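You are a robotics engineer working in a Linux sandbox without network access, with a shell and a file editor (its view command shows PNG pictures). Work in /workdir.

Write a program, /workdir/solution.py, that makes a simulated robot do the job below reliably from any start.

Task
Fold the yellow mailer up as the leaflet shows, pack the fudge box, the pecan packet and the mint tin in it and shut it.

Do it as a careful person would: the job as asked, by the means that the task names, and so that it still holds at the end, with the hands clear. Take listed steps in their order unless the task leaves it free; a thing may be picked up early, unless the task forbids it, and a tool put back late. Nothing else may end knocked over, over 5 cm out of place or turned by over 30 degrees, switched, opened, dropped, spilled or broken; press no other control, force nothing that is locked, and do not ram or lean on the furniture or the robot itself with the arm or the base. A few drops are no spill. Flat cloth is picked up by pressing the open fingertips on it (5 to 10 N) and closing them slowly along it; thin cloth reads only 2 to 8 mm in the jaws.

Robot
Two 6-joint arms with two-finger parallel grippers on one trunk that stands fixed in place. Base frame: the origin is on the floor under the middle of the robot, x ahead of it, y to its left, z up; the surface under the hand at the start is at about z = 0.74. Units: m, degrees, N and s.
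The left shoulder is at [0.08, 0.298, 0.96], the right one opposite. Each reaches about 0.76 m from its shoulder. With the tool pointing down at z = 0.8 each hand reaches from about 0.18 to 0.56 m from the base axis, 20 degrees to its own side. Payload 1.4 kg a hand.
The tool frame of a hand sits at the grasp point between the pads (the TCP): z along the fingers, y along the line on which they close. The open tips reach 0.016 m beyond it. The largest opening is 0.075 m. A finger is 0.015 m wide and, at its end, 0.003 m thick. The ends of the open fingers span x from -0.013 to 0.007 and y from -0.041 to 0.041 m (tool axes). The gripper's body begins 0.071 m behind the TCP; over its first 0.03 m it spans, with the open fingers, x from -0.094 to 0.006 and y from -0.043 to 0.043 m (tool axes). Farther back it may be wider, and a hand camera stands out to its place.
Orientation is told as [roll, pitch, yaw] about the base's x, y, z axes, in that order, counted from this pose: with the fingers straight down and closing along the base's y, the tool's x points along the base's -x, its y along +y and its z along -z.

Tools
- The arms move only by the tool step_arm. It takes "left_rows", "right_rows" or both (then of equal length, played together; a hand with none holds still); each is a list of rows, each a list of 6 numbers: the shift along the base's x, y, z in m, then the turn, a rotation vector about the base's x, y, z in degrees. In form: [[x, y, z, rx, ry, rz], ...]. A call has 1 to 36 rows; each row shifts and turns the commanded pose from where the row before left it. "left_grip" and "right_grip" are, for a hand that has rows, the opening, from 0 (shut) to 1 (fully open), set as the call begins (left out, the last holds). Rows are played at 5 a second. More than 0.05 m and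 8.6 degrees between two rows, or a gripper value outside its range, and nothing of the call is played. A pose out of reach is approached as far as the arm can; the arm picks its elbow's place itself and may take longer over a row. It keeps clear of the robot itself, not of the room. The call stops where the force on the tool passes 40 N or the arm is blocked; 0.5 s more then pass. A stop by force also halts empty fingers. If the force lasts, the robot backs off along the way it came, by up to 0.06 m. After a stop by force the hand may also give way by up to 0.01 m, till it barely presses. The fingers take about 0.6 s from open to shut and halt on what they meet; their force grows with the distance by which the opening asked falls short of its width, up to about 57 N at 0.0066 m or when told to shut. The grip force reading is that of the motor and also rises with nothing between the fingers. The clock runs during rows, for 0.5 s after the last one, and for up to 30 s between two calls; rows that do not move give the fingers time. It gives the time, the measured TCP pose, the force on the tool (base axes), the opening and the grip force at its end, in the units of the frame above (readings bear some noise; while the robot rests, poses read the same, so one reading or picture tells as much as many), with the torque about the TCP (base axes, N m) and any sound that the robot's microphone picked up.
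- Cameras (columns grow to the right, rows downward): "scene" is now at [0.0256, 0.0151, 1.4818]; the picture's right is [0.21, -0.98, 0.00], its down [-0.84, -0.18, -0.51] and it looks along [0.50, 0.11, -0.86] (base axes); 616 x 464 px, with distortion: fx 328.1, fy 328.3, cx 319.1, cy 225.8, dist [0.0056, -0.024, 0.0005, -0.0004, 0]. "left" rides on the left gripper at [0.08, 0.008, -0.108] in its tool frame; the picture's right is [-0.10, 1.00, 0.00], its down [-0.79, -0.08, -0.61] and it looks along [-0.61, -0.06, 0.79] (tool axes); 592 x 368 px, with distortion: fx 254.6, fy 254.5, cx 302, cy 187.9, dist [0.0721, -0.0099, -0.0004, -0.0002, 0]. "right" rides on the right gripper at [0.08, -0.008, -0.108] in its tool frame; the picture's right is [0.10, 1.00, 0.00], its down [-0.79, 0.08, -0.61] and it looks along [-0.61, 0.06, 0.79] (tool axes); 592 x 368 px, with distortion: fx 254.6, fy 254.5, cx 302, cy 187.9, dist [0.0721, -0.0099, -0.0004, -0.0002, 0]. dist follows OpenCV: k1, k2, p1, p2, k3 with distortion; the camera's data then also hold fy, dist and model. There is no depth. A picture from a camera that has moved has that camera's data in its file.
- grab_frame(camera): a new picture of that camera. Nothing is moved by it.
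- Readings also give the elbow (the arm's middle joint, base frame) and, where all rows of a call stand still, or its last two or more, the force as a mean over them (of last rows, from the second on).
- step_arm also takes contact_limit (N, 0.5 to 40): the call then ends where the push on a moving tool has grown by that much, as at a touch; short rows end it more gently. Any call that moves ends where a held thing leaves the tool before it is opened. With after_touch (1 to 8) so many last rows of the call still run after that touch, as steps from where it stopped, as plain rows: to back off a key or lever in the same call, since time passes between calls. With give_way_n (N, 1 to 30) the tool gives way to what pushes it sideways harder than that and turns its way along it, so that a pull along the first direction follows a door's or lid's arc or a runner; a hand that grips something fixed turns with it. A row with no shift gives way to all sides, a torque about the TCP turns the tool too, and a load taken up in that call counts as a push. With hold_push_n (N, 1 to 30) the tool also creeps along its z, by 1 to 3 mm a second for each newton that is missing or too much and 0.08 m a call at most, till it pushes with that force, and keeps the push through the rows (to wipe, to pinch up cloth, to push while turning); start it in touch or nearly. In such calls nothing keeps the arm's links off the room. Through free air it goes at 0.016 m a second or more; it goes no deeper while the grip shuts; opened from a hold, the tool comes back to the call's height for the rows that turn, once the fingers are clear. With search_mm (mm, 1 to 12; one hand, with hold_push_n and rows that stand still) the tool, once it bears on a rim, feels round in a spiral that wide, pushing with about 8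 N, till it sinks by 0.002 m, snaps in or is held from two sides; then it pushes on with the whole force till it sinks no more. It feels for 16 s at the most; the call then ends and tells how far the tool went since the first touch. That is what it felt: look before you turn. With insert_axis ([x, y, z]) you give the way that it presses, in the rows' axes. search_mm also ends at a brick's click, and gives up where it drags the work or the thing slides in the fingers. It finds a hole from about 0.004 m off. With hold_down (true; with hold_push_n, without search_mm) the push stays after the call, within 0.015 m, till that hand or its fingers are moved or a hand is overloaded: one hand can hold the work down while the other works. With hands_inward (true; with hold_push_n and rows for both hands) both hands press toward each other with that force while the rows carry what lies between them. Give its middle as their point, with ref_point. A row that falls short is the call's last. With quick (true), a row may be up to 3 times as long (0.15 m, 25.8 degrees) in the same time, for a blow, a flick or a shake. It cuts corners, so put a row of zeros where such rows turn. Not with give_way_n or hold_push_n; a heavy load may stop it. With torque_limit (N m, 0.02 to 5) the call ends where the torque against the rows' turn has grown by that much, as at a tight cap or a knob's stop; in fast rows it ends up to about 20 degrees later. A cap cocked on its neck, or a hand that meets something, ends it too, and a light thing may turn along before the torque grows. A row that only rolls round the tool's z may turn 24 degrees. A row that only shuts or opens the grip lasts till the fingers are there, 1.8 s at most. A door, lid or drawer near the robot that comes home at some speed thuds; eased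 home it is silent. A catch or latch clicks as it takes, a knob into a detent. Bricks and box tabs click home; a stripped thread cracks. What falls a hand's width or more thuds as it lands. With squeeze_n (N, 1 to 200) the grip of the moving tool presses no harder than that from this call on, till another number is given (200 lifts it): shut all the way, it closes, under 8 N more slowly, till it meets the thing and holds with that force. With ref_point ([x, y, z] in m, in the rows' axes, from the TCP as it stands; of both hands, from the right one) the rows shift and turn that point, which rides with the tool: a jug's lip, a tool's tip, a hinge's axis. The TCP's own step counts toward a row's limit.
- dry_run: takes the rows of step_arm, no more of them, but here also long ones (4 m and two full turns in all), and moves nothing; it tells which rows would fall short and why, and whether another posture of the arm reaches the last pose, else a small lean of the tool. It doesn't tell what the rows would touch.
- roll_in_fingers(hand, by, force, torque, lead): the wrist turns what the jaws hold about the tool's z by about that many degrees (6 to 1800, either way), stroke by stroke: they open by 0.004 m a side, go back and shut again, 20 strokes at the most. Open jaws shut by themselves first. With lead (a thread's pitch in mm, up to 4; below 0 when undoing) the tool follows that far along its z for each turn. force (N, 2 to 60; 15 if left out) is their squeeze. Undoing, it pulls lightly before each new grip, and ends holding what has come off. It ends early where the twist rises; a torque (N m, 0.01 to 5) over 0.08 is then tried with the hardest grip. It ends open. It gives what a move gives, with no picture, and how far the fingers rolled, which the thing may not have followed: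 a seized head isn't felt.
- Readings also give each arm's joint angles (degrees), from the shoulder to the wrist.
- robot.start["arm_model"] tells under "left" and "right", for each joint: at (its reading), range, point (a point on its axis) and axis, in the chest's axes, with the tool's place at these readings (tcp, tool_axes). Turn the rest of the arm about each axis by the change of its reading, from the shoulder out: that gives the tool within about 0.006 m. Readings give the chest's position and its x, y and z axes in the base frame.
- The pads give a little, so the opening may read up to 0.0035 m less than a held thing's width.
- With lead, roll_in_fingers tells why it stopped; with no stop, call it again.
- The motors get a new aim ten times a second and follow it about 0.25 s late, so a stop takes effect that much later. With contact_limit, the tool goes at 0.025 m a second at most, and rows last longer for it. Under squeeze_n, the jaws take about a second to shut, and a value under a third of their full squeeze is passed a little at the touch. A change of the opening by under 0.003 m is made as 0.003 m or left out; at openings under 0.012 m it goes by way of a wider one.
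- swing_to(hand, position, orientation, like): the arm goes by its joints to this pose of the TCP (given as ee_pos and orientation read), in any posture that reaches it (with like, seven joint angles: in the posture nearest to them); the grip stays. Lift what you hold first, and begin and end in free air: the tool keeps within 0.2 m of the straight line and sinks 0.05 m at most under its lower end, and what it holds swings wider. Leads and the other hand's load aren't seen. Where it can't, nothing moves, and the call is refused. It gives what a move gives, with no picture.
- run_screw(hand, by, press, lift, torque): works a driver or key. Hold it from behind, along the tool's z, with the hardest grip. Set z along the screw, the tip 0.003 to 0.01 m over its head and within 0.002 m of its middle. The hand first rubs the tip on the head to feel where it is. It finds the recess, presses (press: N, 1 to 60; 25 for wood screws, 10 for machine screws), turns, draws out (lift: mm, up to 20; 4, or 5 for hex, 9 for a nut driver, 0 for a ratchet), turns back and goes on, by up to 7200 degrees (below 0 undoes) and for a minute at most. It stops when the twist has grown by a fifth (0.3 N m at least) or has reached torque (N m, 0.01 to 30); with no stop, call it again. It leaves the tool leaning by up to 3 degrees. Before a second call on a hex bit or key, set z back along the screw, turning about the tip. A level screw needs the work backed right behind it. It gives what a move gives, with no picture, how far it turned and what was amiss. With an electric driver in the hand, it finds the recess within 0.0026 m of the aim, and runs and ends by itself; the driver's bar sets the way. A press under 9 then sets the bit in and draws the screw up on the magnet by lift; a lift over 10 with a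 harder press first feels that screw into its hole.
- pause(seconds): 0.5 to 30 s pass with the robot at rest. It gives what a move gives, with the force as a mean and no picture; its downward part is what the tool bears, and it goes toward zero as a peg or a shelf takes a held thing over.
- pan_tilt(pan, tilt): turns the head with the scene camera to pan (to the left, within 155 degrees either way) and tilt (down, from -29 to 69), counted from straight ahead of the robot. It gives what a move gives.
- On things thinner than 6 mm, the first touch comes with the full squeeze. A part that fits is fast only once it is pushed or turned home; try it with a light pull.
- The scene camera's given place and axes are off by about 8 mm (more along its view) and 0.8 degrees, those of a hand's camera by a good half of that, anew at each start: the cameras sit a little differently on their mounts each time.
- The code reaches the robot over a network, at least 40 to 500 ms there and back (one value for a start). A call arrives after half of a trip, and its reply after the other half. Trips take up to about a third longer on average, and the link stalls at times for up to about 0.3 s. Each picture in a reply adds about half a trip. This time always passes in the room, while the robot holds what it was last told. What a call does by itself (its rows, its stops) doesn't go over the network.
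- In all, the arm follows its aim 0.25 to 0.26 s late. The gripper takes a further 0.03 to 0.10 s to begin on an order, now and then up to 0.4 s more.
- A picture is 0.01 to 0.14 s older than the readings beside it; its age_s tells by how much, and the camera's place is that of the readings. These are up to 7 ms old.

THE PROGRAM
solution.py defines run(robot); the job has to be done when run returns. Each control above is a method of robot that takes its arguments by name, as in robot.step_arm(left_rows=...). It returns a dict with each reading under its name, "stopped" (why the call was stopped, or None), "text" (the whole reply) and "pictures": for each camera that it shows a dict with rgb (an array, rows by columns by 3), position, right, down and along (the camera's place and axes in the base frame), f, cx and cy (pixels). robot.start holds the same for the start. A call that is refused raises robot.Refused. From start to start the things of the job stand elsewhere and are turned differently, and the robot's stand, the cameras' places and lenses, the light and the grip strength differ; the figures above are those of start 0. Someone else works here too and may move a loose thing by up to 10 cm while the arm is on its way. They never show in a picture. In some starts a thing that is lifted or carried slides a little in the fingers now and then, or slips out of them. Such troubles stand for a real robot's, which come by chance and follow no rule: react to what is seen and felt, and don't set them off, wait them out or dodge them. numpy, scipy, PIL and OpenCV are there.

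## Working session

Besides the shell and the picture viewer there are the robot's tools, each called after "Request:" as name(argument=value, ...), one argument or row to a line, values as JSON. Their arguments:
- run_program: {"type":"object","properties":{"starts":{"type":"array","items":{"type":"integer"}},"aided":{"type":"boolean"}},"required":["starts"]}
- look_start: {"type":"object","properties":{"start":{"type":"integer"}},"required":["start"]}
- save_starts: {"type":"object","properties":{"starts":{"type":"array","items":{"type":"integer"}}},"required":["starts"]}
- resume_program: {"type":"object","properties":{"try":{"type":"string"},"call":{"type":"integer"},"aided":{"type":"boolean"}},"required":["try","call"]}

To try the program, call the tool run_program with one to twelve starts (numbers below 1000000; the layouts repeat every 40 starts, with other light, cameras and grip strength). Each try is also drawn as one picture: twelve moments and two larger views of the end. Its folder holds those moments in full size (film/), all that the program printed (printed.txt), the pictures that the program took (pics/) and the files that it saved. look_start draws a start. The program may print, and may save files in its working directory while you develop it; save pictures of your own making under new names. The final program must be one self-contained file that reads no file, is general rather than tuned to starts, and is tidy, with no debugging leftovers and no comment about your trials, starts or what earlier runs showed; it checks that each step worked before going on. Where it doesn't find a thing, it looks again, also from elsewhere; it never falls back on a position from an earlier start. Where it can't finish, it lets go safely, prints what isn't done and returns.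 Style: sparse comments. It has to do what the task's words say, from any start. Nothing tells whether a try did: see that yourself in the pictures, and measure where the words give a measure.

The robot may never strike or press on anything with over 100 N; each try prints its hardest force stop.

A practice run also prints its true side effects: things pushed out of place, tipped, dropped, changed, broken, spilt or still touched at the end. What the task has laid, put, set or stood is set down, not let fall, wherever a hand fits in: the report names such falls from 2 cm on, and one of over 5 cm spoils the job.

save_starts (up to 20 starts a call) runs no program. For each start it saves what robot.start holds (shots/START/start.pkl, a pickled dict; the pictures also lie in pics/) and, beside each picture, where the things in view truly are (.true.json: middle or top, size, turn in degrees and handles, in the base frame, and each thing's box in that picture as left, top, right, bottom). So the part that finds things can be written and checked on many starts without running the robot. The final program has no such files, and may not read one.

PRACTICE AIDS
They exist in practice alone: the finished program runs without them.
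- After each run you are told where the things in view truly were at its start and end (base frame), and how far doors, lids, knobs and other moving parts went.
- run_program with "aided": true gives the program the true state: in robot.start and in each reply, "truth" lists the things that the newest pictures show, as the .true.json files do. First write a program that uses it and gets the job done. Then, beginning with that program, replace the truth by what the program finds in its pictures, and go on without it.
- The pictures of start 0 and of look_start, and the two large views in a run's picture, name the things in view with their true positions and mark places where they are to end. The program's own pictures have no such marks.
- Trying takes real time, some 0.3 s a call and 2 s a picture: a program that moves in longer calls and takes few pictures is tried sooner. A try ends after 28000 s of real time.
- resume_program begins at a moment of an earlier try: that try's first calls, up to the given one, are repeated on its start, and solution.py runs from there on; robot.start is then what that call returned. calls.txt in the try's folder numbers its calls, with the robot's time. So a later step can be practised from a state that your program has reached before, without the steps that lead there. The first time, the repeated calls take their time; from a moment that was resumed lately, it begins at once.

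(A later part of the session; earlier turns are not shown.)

View /workdir/tmp/ends136.png

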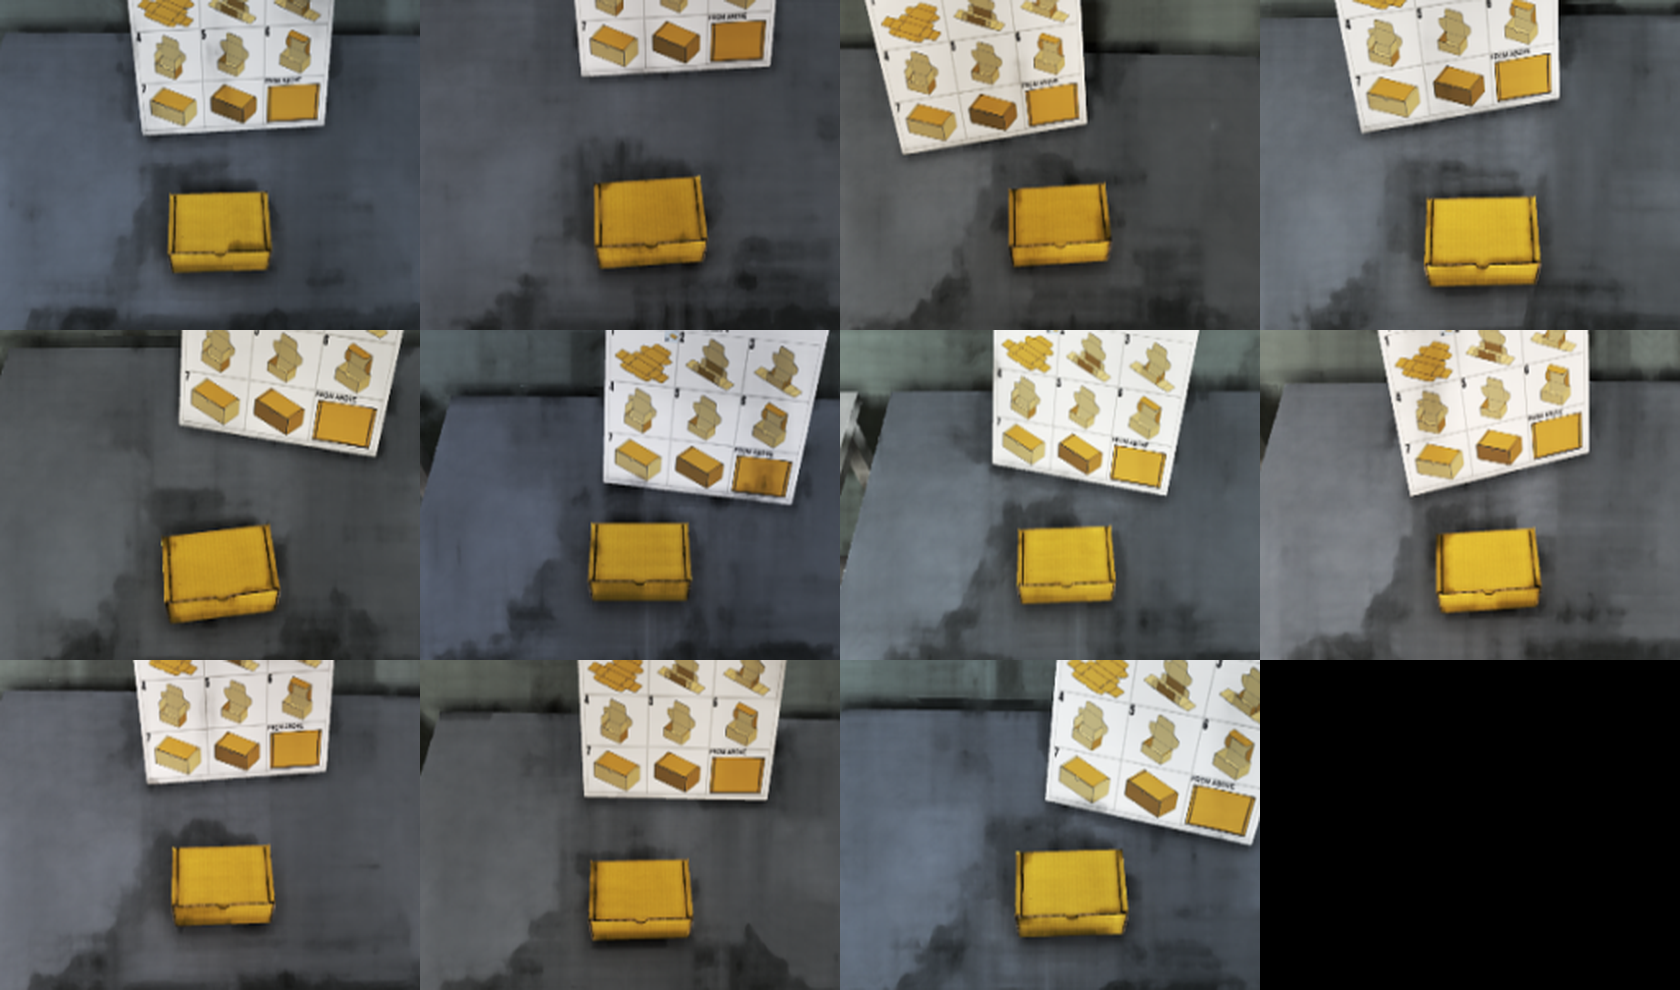

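```bash
cd /workdir; cat steps.py
```

```text
from sight import *

END = {'back': 1, 'front': -1}
FACING = {'back': 0, 'front': 180}
STATION = .45, 0
SIDE_WAY = (160, 66, 50), (134, 80, 60), (108, 87, 72), (90, 92, 85)
SIDE_HOLD = 91, 51, 90, 40
WALL_WAY = (35, 0, 55), (32, 15, 52), (28, 30, 48), (22, 45, 36), (16, 60, 22), (11, 75, 10), (7, 90, 0), (2, 115, -3), (-3, 147, -10)


def laid(x, y, yaw):
    """The mailer's frame for a place on the table; at yaw 0 its lid points away from the robot."""
    return np.array([x, y, TABLE]), turn(Z, yaw - 90)


def within(frame, pose):
    return frame[0] + frame[1] @ pose[0], frame[1] @ pose[1]


def between(stages, steps):
    stages = np.array(stages, float)
    for a, b in zip(stages, stages[1:]):
        n = int(np.abs((b - a) / steps).max()) + 1
        yield from (a + (b - a) * k / n for k in range(1, n + 1))


class Flap:
    """A panel as something to take hold of: a point of its crease, the ways out from it and along it, and its length."""

    def __init__(self, panel, side, crease, out, along, length):
        self.panel, self.side, self.length = panel, side, MM * length
        self.crease, self.out, self.along = MM * np.r_[crease, 0], out, along
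        self.parent = PANELS[panel][0]

    def grip(self, bent, up=0, lean=28, camera=1):
        """The pinch on it in the mailer's frame, with itself and its parent folded by these angles."""
        R, t = fold({self.parent: up, self.panel: bent})[self.panel]
        tip = self.crease + (self.length - .019) * self.out + MM * (2 + lean / 6) * self.along
        return MM * t + R @ tip, hand_axes(R @ (self.out * cos(lean) + self.along * sin(lean)), -camera * R @ self.along)


EARS = {(side, wall): Flap(f'{side} {wall} ear', side, (90 * s, 82 * end), s * X, end * Y, 48.3) for side, s in SIGN.items() for wall, end in END.items()}
FRONTS = [Flap('front', side, (38 * s, -54), -Y, s * X, 65) for side, s in SIGN.items()]
HOLDS = {side: Flap('front', side, (56 * s, -54), -Y, s * X, 65) for side, s in SIGN.items()}
LINERS = {side: Flap(side + ' liner', side, (167 * s, -27), s * X, Y, 62.9) for side, s in SIGN.items()}


def span_pose(hinge, inward, camera, lean, roll, width, push=0):
    """Open jaws across a flat panel: one fingertip stays just behind its crease and bears the push."""
    T = turn(np.cross(Z, inward), roll)
    lever = T @ inward * (width / 2 + .0015)
    tip = hinge + .0015 * inward + (.0007 + .006 * sin(abs(lean))) * Z - lever
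    return tip, T @ hand_axes(Z * cos(lean) + camera * sin(lean), camera), np.r_[-push * Z, np.cross(lever, -push * Z)]


class Folder(Sight):
    def point(self, side, x, y, z):
        """A point of the mailer's frame in mm, with x toward that side."""
        return self.t + MM * self.vector(side, x, y, z)

    def vector(self, side, x, y, z):
        return self.R @ [SIGN[side] * x, y, z]

    def axes(self, side, elevation, azimuth, camera=(0, -1, 0)):
        return hand_axes(self.vector(side, *slope(elevation, azimuth)), self.vector(side, *camera))

    def placed(self, pose):
        return within((self.t, self.R), pose)

    def lay(self, near=0):
        return np.array([*self.t[:2], near + wrap(self.yaw() + 90 - near)])

    def width(self, hand):
        return self.reply[hand + '_grip_width']

    def hover(self, hand, tip, R, width, shift):
        self.play({hand: self.swing(hand, tip, R, shift)}, **{hand + '_grip': width / .075})
        self.settle(hand)

    def approach(self, tracks, **options):
        """Brings hands near the mailer, and makes sure that it still lies where it was."""
        self.play(tracks(), **options)
        if not self.holder and apart(self.glance()[0], self.t, self.yaw()) > 7:
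            self.away(*tracks())
            if self.locate() > 4:
                raise Moved('the mailer has moved')
            self.play(tracks(), **options)
        for hand in tracks():
            self.settle(hand)

    def near(self, hand, tip, R, width, shift):
        self.approach(lambda: {hand: self.swing(hand, tip, R, shift)}, **{hand + '_grip': width / .075})

    def skim(self, hand, start, end, R):
        """Moves the fingertips along the table; where they catch on it, tries again a little higher."""
        for lift in (0, .003, .006):
            self.move(hand, (start + .012 * unit(start - end) + (.012 + lift) * Z, R), (start + lift * Z,), step=.007)
            self.say('low', hand)
            if self.move(hand, (end + lift * Z,), step=.005, hold=1, contact_limit=15):
                return
        raise Trouble('the fingers catch on something')

    def lift(self, hand, *shifts):
        self.arm[hand].q = self.arm[hand].joints(self.reply)
        self.move(hand, (None, None, 0 * Z), *[(self.tip(hand) + shift,) for shift in shifts])

    def release(self, hand, width=.03, back=.05):
        self.move(hand, (None, None, 0 * Z), hold=1)
        self.move(hand, (None,), grip=width / .075, hold=3)
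        tip, R = self.arm[hand].place()
        self.move(hand, (tip - back * R[:, 2],))

    def withdraw(self, hand):
        """Opens a hand where it is and lifts it clear."""
        self.arm[hand].q, self.arm[hand].force = self.arm[hand].joints(self.reply), np.zeros(6)
        with suppress(Trouble):
            self.move(hand, (None,), hold=1)
            self.move(hand, (None,), grip=min(self.width(hand) + .025, .075) / .075, squeeze_n=200, hold=3)
        for shift in (-.04 * self.felt(hand)[1][:, 2], .06 * Z):
            with suppress(Trouble):
                self.lift(hand, shift)

    def span(self, hand, flap, place):
        """Catches a flat panel's edge with one finger and rolls it up, so that it stays raised a little."""
        length = flap.length
        wide = min(.075, length + .016)
        behind, level = (wide - length) / 2, -np.degrees(.0035 / wide)
        edge, place = place[0] - length * place[1], (place[0] + behind * place[1], *place[1:])
        self.near(hand, *span_pose(*place, 10, wide)[:2], wide, .08 * Z)
        held = 0
        for tilt in (0, -1.3, 1.3, -1.3, -2.5, 0):
            tip, R, _ = span_pose(*place, 10, wide)
            self.move(hand, (tip + .011 * Z, R), step=.02, hold=1)
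            self.move(hand, span_pose(*place, 10, wide, 1), span_pose(*place, 10, wide, 11), step=.004)
            while held < 2:
                self.move(hand, span_pose(*place, level + tilt, wide, 11), step=.005, hold=1)
                self.move(hand, span_pose(*place, level + tilt, length + behind, 11), step=.002, hold=6, grip=(length - .012) / .075, squeeze_n=8)
                width = self.width(hand)
                on_top = width < length - .009 and (edge - self.tip(hand)) @ place[1] + width / 2 < .0035
                self.say('caught', hand)
                self.move(hand, *[span_pose(*place, a, width, 11) for a in np.linspace(0, 42, 7)], step=.01)
                self.say('rolled', hand)
                caught = self.reply[hand + '_gripper_force'] > 2
                self.move(hand, span_pose(*place, 42, wide, 11), grip=wide / .075, step=.01, hold=2)
                if not caught:
                    break
                held += 1
            self.lift(hand, .012 * Z, .04 * Z - .02 * place[1])
            if held == 2:
                break
            if on_top:
                place = place[0] - .003 * place[1], *place[1:]
        self.lift(hand, .03 * Z)
        self.say('spanned', hand)
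        if not held:
            raise Trouble(f'the edge of the {flap.panel} was not caught')
        self.expect(flap.panel, 24 if flap.panel == 'front' else 18)

    def span_place(self, flap, camera, lean):
        return self.t + self.R @ flap.crease, -self.R @ flap.out, camera * self.R @ flap.along, lean

    def plan_span(self, flap):
        """The best margin, hand and place for spanning that panel."""
        plans = []
        for hand, camera, lean in product(HANDS, (-1, 1), (0, 8, -8, 16)):
            place = self.span_place(flap, camera, lean)
            poses = [span_pose(*place, roll, flap.length - .012) for roll in (-3, 20, 42)]
            poses.append((poses[-1][0] + .05 * Z, poses[-1][1]))
            plans.append((min(self.arm[hand].margin(poses), 25) - abs(lean) / 4 - 25 * ((flap.panel, hand) in self.shunned), hand, place))
        return max(plans, key=lambda plan: plan[0])

    def first_bend(self, flap):
        """The angle at which a panel is pinched: the hand has to clear the table."""
        return max(self.angles[flap.panel], 22 if self.angles.get(flap.parent, 0) > 25 else 55)

    def take(self, hand, flap, lean=28, camera=1):
        """Raises a panel if need be, brings one finger under it and pinches it."""
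        up = self.angles.get(flap.parent, 0)
        if up < 25 and self.angles[flap.panel] < 12:
            _, spanner, place = self.plan_span(flap)
            self.away(OTHER[spanner])
            self.shunned.add((flap.panel, spanner))
            self.span(spanner, flap, place)
            self.shunned.remove((flap.panel, spanner))
            if spanner != hand:
                self.away(spanner)
            self.locate()
        raised = self.angles[flap.panel]
        tip, R = self.placed(flap.grip(self.first_bend(flap), up, lean, camera))
        if up > 25 or raised > 36:
            self.near(hand, tip, R, .045, .02 * Z - .04 * R[:, 2])
            self.move(hand, (tip - .04 * R[:, 2], R), (tip,), step=.01, hold=1)
            return self.pinch(hand, flap.panel)
        out = self.R @ flap.out
        edge = self.t + self.R @ flap.crease + flap.length * (out * cos(raised) + Z * sin(raised))
        middle = edge - .019 * (out * cos(55) + Z * sin(55)) + .0225 * (Z * cos(55) - out * sin(55))
        start = tip + out * ((middle - tip) @ out) + Z * (max(middle[2], TABLE + .0155 + .0075 * sin(abs(lean))) - tip[2])
        way = out + Z * max(0, raised - 22) / 23
        self.near(hand, start, R, .045, .04 * way + .04 * Z)
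        self.skim(hand, start + .025 * way, start, R)
        self.say('scooped', hand)
        self.doubts[flap.panel] = 20
        self.pinch(hand, flap.panel, tip)

    def pinch(self, hand, panel, tip=None, squeeze=200):
        self.move(hand, (tip,), grip=0, squeeze_n=squeeze, step=.003, hold=4 + (squeeze < 200))
        self.say('pinched', hand)
        self.check_hold(hand, panel)

    def check_hold(self, hand, panel):
        if self.width(hand) < .001:
            raise Trouble(f'the {panel} is not in the fingers')

    def carry(self, hand, grip, stages, push=0):
        """Leads the pinched mailer through stages: x, y, yaw and the angles that the grip takes."""
        steps = [.02, .02, 6, 6, 6][:len(stages[0])]
        self.move(hand, *[(*within(laid(*s[:3]), grip(*s[3:])), -push * Z) for s in between(stages, steps)], hold=1)
        self.t, self.R = laid(*stages[-1][:3])
        self.check_hold(hand, 'mailer')

    def outline(self):
        frames = fold(self.angles)
        return MM * np.concatenate([frames[name][1] + panel[3] @ frames[name][0].T for name, panel in PANELS.items()])

    def inland(self, x):
        return max(x, self.edge + .09)

    def lane(self, x, y, yaw, outline):
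        """The place nearest to x at which the mailer, so turned, is clear of the robot, the table's edge and the leaflet."""
        ahead, aside, _ = laid(0, 0, yaw)[1] @ outline.T
        leaflet = np.interp(y + aside, self.foot[:, 1], self.foot[:, 0])
        return np.array([min(max(self.inland(x), .12 - ahead.min()), (leaflet - ahead).min() - .015), y, yaw])

    def plan_carry(self, hand, grip, goal, swing):
        """How much of the way to the goal would be left and its cost, and the stages that this hand can lead it through."""
        here, outline, arm, plans = self.lay(), self.outline(), self.arm[hand], []
        try:
            first = arm.posture(*self.placed(grip))
        except OutOfReach:
            return (np.inf, 0), [here]
        for x, y in ((.38, 0), (.34, 0), (.36, .05), (.36, -.05)):
            yaws = np.linspace(here[2], here[2] + swing, int(abs(swing) / 15) + 2)
            stages = [here, *[self.lane(x, y, yaw, outline) for yaw in yaws], (*goal[:2], yaws[-1])]
            q, least, done = first, 20, [here]
            for stage in between(stages, (.04, .04, 15)):
                q, error = arm.real.solve(*within(laid(*stage), grip), q)
                room = arm.room(q) if error < 5e-4 else 0
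                if room < 7:
                    break
                least = min(least, room)
                done.append(stage)
            left = abs(done[-1][2] - yaws[-1]) + 400 * np.linalg.norm(done[-1][:2] - goal[:2])
            plans.append(((round(left / 5), abs(swing) / 20 + 40 * abs(y) - least), done))
        return min(plans, key=lambda plan: plan[0])

    def wall_start(self, hand, wall):
        return self.lane(.42 if wall == 'front' else .39, .06 * SIGN[hand], FACING[wall] - SIGN[hand] * WALL_WAY[0][0], self.outline())

    def ears(self, wall):
        """The ear by which each hand may raise this wall; its other ear has to stay flat."""
        sides = [side for side in HANDS if self.angles[f'{OTHER[side]} {wall} ear'] < 8]
        return {side if wall == 'back' else OTHER[side]: EARS[side, wall] for side in sides}

    def flap_room(self, hand, flap, lean=28, camera=1, bends=()):
        up = self.angles.get(flap.parent, 0)
        poses = [self.placed(flap.grip(bent, up, lean, camera)) for bent in (self.first_bend(flap), *bends)]
        room = self.arm[hand].margin([(poses[0][0] - .04 * poses[0][1][:, 2] + .02 * Z, poses[0][1]), *poses])
        if room < 3 or up > 25 or self.angles[flap.panel] > 12:
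            return room
        on_table = (self.t + self.R @ (flap.crease + (flap.length + .012) * flap.out))[0] > self.edge + .02
        return min(room, self.plan_span(flap)[0] + 2) if on_table else -1

    def wall_way(self, hand, wall):
        start, goal, s, now = self.lay(FACING[wall]), self.wall_start(hand, wall), SIGN[hand], self.angles[wall]
        way = [(np.interp(up, [30, 90], [goal[0], self.inland(.42)]), s * np.interp(up, [0, 90], [.06, .04]), FACING[wall] - s * yaw, up, bent) for yaw, up, bent in WALL_WAY]
        return [(*start, now, self.first_bend(self.ears(wall)[hand])), *[stage for stage in way if stage[3] > now - 5]]

    def ready_hand(self, wall):
        """The hand that can raise this wall from where the mailer lies."""
        for hand, ear in self.ears(wall).items():
            way = self.wall_way(hand, wall)
            poses = [within(laid(*s[:3]), ear.grip(s[4], s[3])) for s in between(way, (.04, .04, 15, 15, 15))]
            if abs(way[0][2] - way[1][2]) < 40 and self.flap_room(hand, ear) > 6 and self.arm[hand].margin(poses) > 4:
                return hand

    def leads(self, wall):
        """Ways to take the mailer by a flap toward a place from which this wall is raised: the best for each place and sense of turning."""
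        plans = {}
        flaps = [*FRONTS, *self.ears('back').values(), *self.ears('front').values()] if self.angles['front'] < 25 else FRONTS
< truncated lines 290-332 >
...aw(self.t + .003 * Z, way)
        self.t = self.t + .7 * way
        self.locate()

    def lead(self, wall):
        plan = self.plan_lead(wall)
        if not plan:
            return self.drag()
        _, stages, hand, flap, lean, camera = plan
        self.note('lead', plan[0], np.round(stages[-1], 2), hand, flap.panel, lean, camera)
        self.take(hand, flap, lean, camera)
        stages = [(*stages[0], self.first_bend(flap)), *[(*stage, 85) for stage in stages]]
        self.expect(flap.panel, max(self.angles[flap.panel], 42), 3 if self.angles[flap.panel] > 60 else 10)
        self.carry(hand, lambda bent: flap.grip(bent, 0, lean, camera), stages)
        self.let_go(hand)

    def let_go(self, hand):
        self.say('let go', hand)
        self.release(hand, .04)
        self.holder, self.angles['front'] = None, min(self.angles['front'], 75)
        self.away(hand)
        self.locate()

    def raise_wall(self, wall):
        """By one of its ears, bends a wall well over and brings it back."""
        for _ in range(5):
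            hand = self.ready_hand(wall)
            if hand:
                break
            self.lead(wall)
            self.shunned.clear()
        else:
            raise Trouble('the mailer could not be turned')
        ear, s = self.ears(wall)[hand], SIGN[hand]
        self.take(hand, ear)
        stages = self.wall_way(hand, wall)
        grip = lambda up, bent: ear.grip(bent, up)
        self.doubts.update({wall: 35, ear.panel: 20})
        self.carry(hand, grip, stages, 2)
        self.say('top', hand)
        self.carry(hand, grip, [*stages[:-4:-1], (self.inland(.4), -.05 * s, 180 - 28 * s, 82, 0) if wall == 'front' else (self.inland(.4), 0, 0, 75, 0)], 0)
        self.expect(wall, 72, 3 if wall == 'front' else 12)
        self.expect(ear.panel, 5, 10 if wall == 'back' else 3)
        self.say('back', hand)
        self.let_go(hand)

    def sweep(self, hand, wall):
        """Pushes an ear in with the fingertips, as far as its crease goes."""
        s, end, up = SIGN[hand], END[wall], self.angles[wall]

        def pose(bent, gap=0):
            R, t = fold({wall: up, f'{hand} {wall} ear': bent})[f'{hand} {wall} ear']
            tip = MM * np.maximum(t + R @ [s * 124, end * 70, -4 - gap], [-np.inf, -np.inf, 11])
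            return self.t + self.R @ tip, self.axes(hand, 55, end * np.interp(bent, [0, 140], [10, -20]), (-1, -.6, .8))
        tip, R = pose(0, 16)
        self.hover(hand, tip, R, 0, self.vector(hand, .045, 0, .07))
        self.move(hand, (tip + self.vector(hand, .045, 0, .005), R), (tip,), step=.015)
        self.say('behind', hand)
        self.move(hand, *map(pose, range(0, 91, 10)), step=.01)
        self.say('90', hand)
        self.move(hand, *map(pose, range(100, 151, 10)), step=.01, hold=1)
        self.say('swept', hand)
        self.move(hand, pose(120, 6), (self.point(hand, 125, end * 18, 30),), (self.point(hand, 160, end * 18, 90),), step=.02)
        self.say('out', hand)

    def fold_ear(self, hand, wall):
        ear = f'{hand} {wall} ear'
        for _ in range(3):
            self.sweep(hand, wall)
            self.expect(ear, 76, 30)
            self.locate()
            if self.angles[ear] > 35:
                return self.expect(ear, 76)
            self.note('TROUBLE', 'ear', ear)
        raise Trouble(f'the {ear} does not stay in')

    def hold_front(self, hand):
        """Takes the front wall, brings the mailer to its place and holds it down; that wall leans out, so its ears are off the sides."""
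        if self.holder == hand:
            return
        if self.holder:
            self.let_go(self.holder)
        flap = HOLDS[hand]
        self.take(hand, flap, 22, -1)
        self.carry(hand, lambda bent: flap.grip(bent, 0, 22, -1), [(*self.lay(), self.first_bend(flap)), (*self.lay(), 78), (self.inland(.4), 0, 0, 78)])
        self.move(hand, (None, None, self.vector(hand, 0, 1.2, -6)), hold=1)
        self.holder, self.angles['front'] = hand, 78
        self.locate()
        self.say('held', hand)

    def tilt_front(self, hand, angle):
        tip, R = self.arm[hand].place()
        crease, swing = self.point(hand, 0, -54, 0), turn(self.R[:, 0], self.angles['front'] - angle)
        self.move(hand, (crease + swing @ (tip - crease), swing @ R, -6 * Z), step=.004, hold=1)
        self.angles['front'] = angle

    def fold_ears(self, hand):
        self.hold_front(OTHER[hand])
        if self.angles[hand + ' liner'] < 10:
            self.span(hand, LINERS[hand], self.span_place(LINERS[hand], -1, 8))
            self.locate()
        for wall in ('back', 'front'):
            self.fold_ear(hand, wall)
        self.crease_side(hand)
        if hand == LEFT:
            self.away(hand)

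    def press(self, hand, force):
        self.move(hand, (None, None, -force * Z), hold=1)

    def side_pose(self, hand, x, z, elevation=90, lean=28):
        """A pose whose jaws close across the hand's own side of the mailer."""
        back = cos(lean) * slope(elevation, 0) - sin(lean) * Y
        return self.point(hand, x, np.interp(z, [20, 50], [-12, -22]), z), hand_axes(self.vector(hand, *back), self.vector(hand, 0, -1, 0))

    def side_way(self, hand, *stages, **options):
        self.move(hand, *[self.side_pose(hand, *stage) for stage in stages], **{'step': .012, **options})

    def stand(self, hand):
        """Stands a half raised side up between the open jaws and pinches it together with the front ear."""
        if self.angles['front'] > 80:
            self.tilt_front(OTHER[hand], 78)
        self.side_way(hand, (200, 127, 50), grip=.6, step=.03, hold=1)
        self.settle(hand)
        self.side_way(hand, (152, 69, 50), (140, 68, 56), (116, 68, 68, 30), (94, 63, 85, 38), (92, 51, 90, 38), step=.012)
        self.say('stood', hand)
        self.doubts[hand + ' wall'] = 30
        self.tilt_front(OTHER[hand], 89)
        self.say('front', *HANDS)
        self.pinch(hand, 'side wall')
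        if self.width(hand) < .0036:
            raise Trouble(f'the {hand} front ear is not in the fingers')
        self.expect(hand + ' wall', 88)
        self.press(hand, 8)

    def crease_side(self, hand):
        """Stands a side up and lets it spring back half way; from there it cannot lever the ears up."""
        tip, R = self.side_pose(hand, 237, 10, 42)
        self.hover(hand, tip, R, 0, self.vector(hand, .012, 0, .06))
        self.skim(hand, tip, self.side_pose(hand, 216, 10, 42)[0], R)
        self.say('under', hand)
        self.side_way(hand, (199, 24, 43), (180, 46, 46), *SIDE_WAY, step=.015, hold=3)
        self.say('stood', hand)
        self.side_way(hand, SIDE_WAY[1], (185, 75, 55), (205, 140, 60), step=.02)
        self.expect(hand + ' wall', 42)
        self.expect(hand + ' liner', 24)

    def right_back(self, hand):
        """Brings the back wall upright by its ear; the other side, pressed against its other ear, keeps it so."""
        ear = EARS[hand, 'back']
        up, bent = self.angles['back'], self.angles[ear.panel]
        self.hover(hand, *self.placed(ear.grip(bent, up, 42)), .03, .085 * Z)
        self.move(hand, self.placed(ear.grip(bent, up, 42)), step=.012)
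        self.pinch(hand, ear.panel, squeeze=14)
        self.move(hand, *[self.placed(ear.grip(88, a, 42)) for a in np.linspace(up, 90, 6)], (None, None, self.vector(hand, 0, -1.5, -2)), step=.008, hold=1)
        self.say('upright', hand)
        self.move(OTHER[hand], (None, None, self.vector(OTHER[hand], -4, 0, -11)), hold=2)
        self.release(hand, .025, .07)
        self.move(hand, self.side_pose(hand, 130, 150, 70))
        self.expect('back', 86, 10)

    def crease_rim(self, hand):
        """Stands a half raised side up and bends it over close to its top: under a longer lever, the liner's crease may yield instead."""
        def arc(radius, angle, inward=0, down=0):
            return *self.side_pose(hand, 96 - radius * sin(angle), 69 + radius * cos(angle), 88), self.vector(hand, -inward, 0, -down)
        self.side_way(hand, (225, 140, 50), (238, 40, 44), grip=0, step=.03)
        self.settle(hand)
        self.side_way(hand, (232, 32, 43), (185, 34, 44), (172, 52, 47), *SIDE_WAY, step=.015)
        self.say('stood', hand)
        for radius in (21, 27, 33):
            self.move(hand, arc(radius, 10), step=.006, hold=1)
            self.move(hand, arc(radius, 40, 3, 2), arc(radius, 65, 3, 4.5), step=.004, hold=2)
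            self.say('bent', hand)
            if (self.tip(hand) - arc(radius, 65)[0]) @ self.vector(hand, 1, 0, 0) < .009:
                break
        self.follow(hand, [arc(radius, 85, 1, 5), arc(radius, 102, 0, 5)])
        self.lift(hand, .07 * Z)
        self.expect(hand + ' rim', 50)

    def roll(self, hand):
        """Stands a half raised side up and rolls its liner over the ears, down between the open jaws."""
        self.side_way(hand, (225, 140, 50), (225, 60, 46), grip=.85, squeeze_n=200, step=.03)
        self.settle(hand)
        self.side_way(hand, (165, 54, 50), (110, 59, 50), (93, 68, 50), (74, 75, 52), (68, 74, 70), step=.01, hold=1)
        self.say('stood', hand)
        self.side_way(hand, (74, 66, 82), (80, 54, 92), grip=.044 / .075, step=.004)
        self.say('down', hand)
        self.side_way(hand, (88, 53, 92), grip=.02 / .075, hold=2)
        self.say('narrow', hand)
        self.side_way(hand, (88, 40, 94), grip=.026 / .075, step=.005, hold=1)
        self.say('half', hand)
        self.side_way(hand, (87, 19, 96), step=.006)
        self.say('low', hand)
        self.expect(hand + ' liner', 62)
        for squeeze in (30, 45):
            self.move(hand, (None,), grip=0, squeeze_n=squeeze, hold=7)
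            self.say('squeezed', hand)
            if self.width(hand) < .014:
                break
        return .007 < self.width(hand) < .014

    def lock(self, hand):
        """Drags the liner down in a light grip, so that its tabs go into their slots."""
        drags = 0
        for _ in range(7):
            self.side_way(hand, (89, 27, 94), grip=.016 / .075, squeeze_n=200, hold=1)
            self.say('eased', hand)
            self.move(hand, (None,), grip=0, squeeze_n=9, hold=6)
            self.say('gripped', hand)
            if self.reply[hand + '_gripper_force'] < 17:
                self.move(hand, (None, None, -13 * Z), (self.arm[hand].place()[0] - .012 * Z,), step=.004, hold=1)
                self.say('dragged', hand)
                self.press(hand, 0)
                drags += 1
            if 'click' in self.sounds or drags == 3:
                break
        self.t = self.t + self.R[:, 0] * ((self.tip(hand) - self.point(hand, 90, 0, 0)) @ self.R[:, 0])

    def leave_side(self, hand):
        self.side_way(hand, (90, 40), (90, 88), grip=.3, squeeze_n=200, step=.03)
        self.settle(hand)
        self.say('off', hand)

    def seat(self, hand):
        """Feels for the rim with the fingertips and presses it down."""
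        for x in (87, 92, 82):
            self.side_way(hand, (x, 84), grip=0, hold=3)
            self.follow(hand, [(*self.side_pose(hand, x, z), 0 * Z) for z in (78, 72)])
            self.move(hand, (self.arm[hand].place()[0] - .012 * Z,), step=.004, hold=1)
            self.say('felt', hand)
            if self.tip(hand)[2] > TABLE + .066:
                self.press(hand, 14)
                self.say('seated', hand)
                break
        self.lift(hand, .04 * Z)

    def hold_side(self, hand):
        self.hover(hand, *self.side_pose(hand, *SIDE_HOLD), .035, .06 * Z)
        self.side_way(hand, SIDE_HOLD)
        self.pinch(hand, 'side wall', squeeze=20)
        self.press(hand, 8)
        self.say('holds', hand)

    def try_side(self, hand):
        self.locate()
        if self.angles[hand + ' wall'] < 25:
            self.crease_side(hand)
        if self.angles[hand + ' rim'] < 25:
            self.crease_rim(hand)
        if self.angles[hand + ' wall'] > 75:
            self.side_way(hand, (90, 110), step=.03)
            self.settle(hand)
            self.seat(hand)
        elif self.roll(hand):
            self.lock(hand)
            self.leave_side(hand)
            self.seat(hand)
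        else:
            self.leave_side(hand)
        self.side_way(hand, (120, 140, 80), (215, 150, 60), step=.03)

    def attempt(self, step, hand):
        """Tells whether a hand's step went through; if not, that hand backs off, and the other keeps its hold."""
        try:
            step(hand)
        except Trouble as trouble:
            self.note('TROUBLE', step.__name__, trouble, self.where())
            self.withdraw(hand)
            self.side_way(hand, (215, 150, 60), step=.03)
            return False
        return True

    def persist(self, step, hand):
        for _ in range(4):
            self.locate()
            if self.attempt(step, hand):
                return
        raise Trouble(f'the {hand} hand does not get hold of the mailer')

    def close_side(self, hand):
        """Locks this hand's side while the other hand holds the box."""
        wall, self.sounds = hand + ' wall', ''
        for _ in range(5):
            self.attempt(self.try_side, hand)
            self.expect(wall, 90 if 'click' in self.sounds else 65, 25)
            self.locate()
            if self.angles[wall] > 75 and 'click' in self.sounds:
                for panel, angle in ((wall, 90), (hand + ' rim', 87), (hand + ' liner', 92), ('front', 90), ('back', 90)):
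                    self.expect(panel, angle, 2)
                return
            self.sounds = ''
            self.note('TROUBLE', 'not locked', hand)
        raise Hopeless(f'the {hand} side does not lock')

    def fold_left_side(self):
        self.hold_front(LEFT)
        self.persist(self.stand, RIGHT)
        self.release(LEFT, .04)
        self.holder = RIGHT
        self.persist(self.right_back, LEFT)
        self.close_side(LEFT)

    def fold_right_side(self):
        self.hold_side(LEFT)
        if self.holder == RIGHT:
            self.release(RIGHT, .04, .03)
            self.move(RIGHT, self.side_pose(RIGHT, 130, 150, 70))
            self.expect('right wall', 46, 10)
        self.holder = LEFT
        self.close_side(RIGHT)
        self.away(RIGHT)

    def centre(self):
        """Slides the box, held by a side, to where its lid is in reach."""
        x, y, yaw = self.lay()
        if self.holder or abs(x - STATION[0]) > .015 or abs(y) > .025 or abs(yaw) > 7:
            hand = self.holder or (LEFT if y > 0 else RIGHT)
            if not self.holder:
                self.hold_side(hand)
            self.slide(hand)

    def slide(self, hand, y=0):
        tip, R = self.side_pose(hand, *SIDE_HOLD)
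        grip = self.R.T @ (tip - self.t), self.R.T @ R
        self.press(hand, 0)
        self.carry(hand, lambda: grip, [self.lay(), (STATION[0], y, 0)])
        self.release(hand, .03, .06)
        self.holder = None
        self.away(hand)
        self.locate()
```

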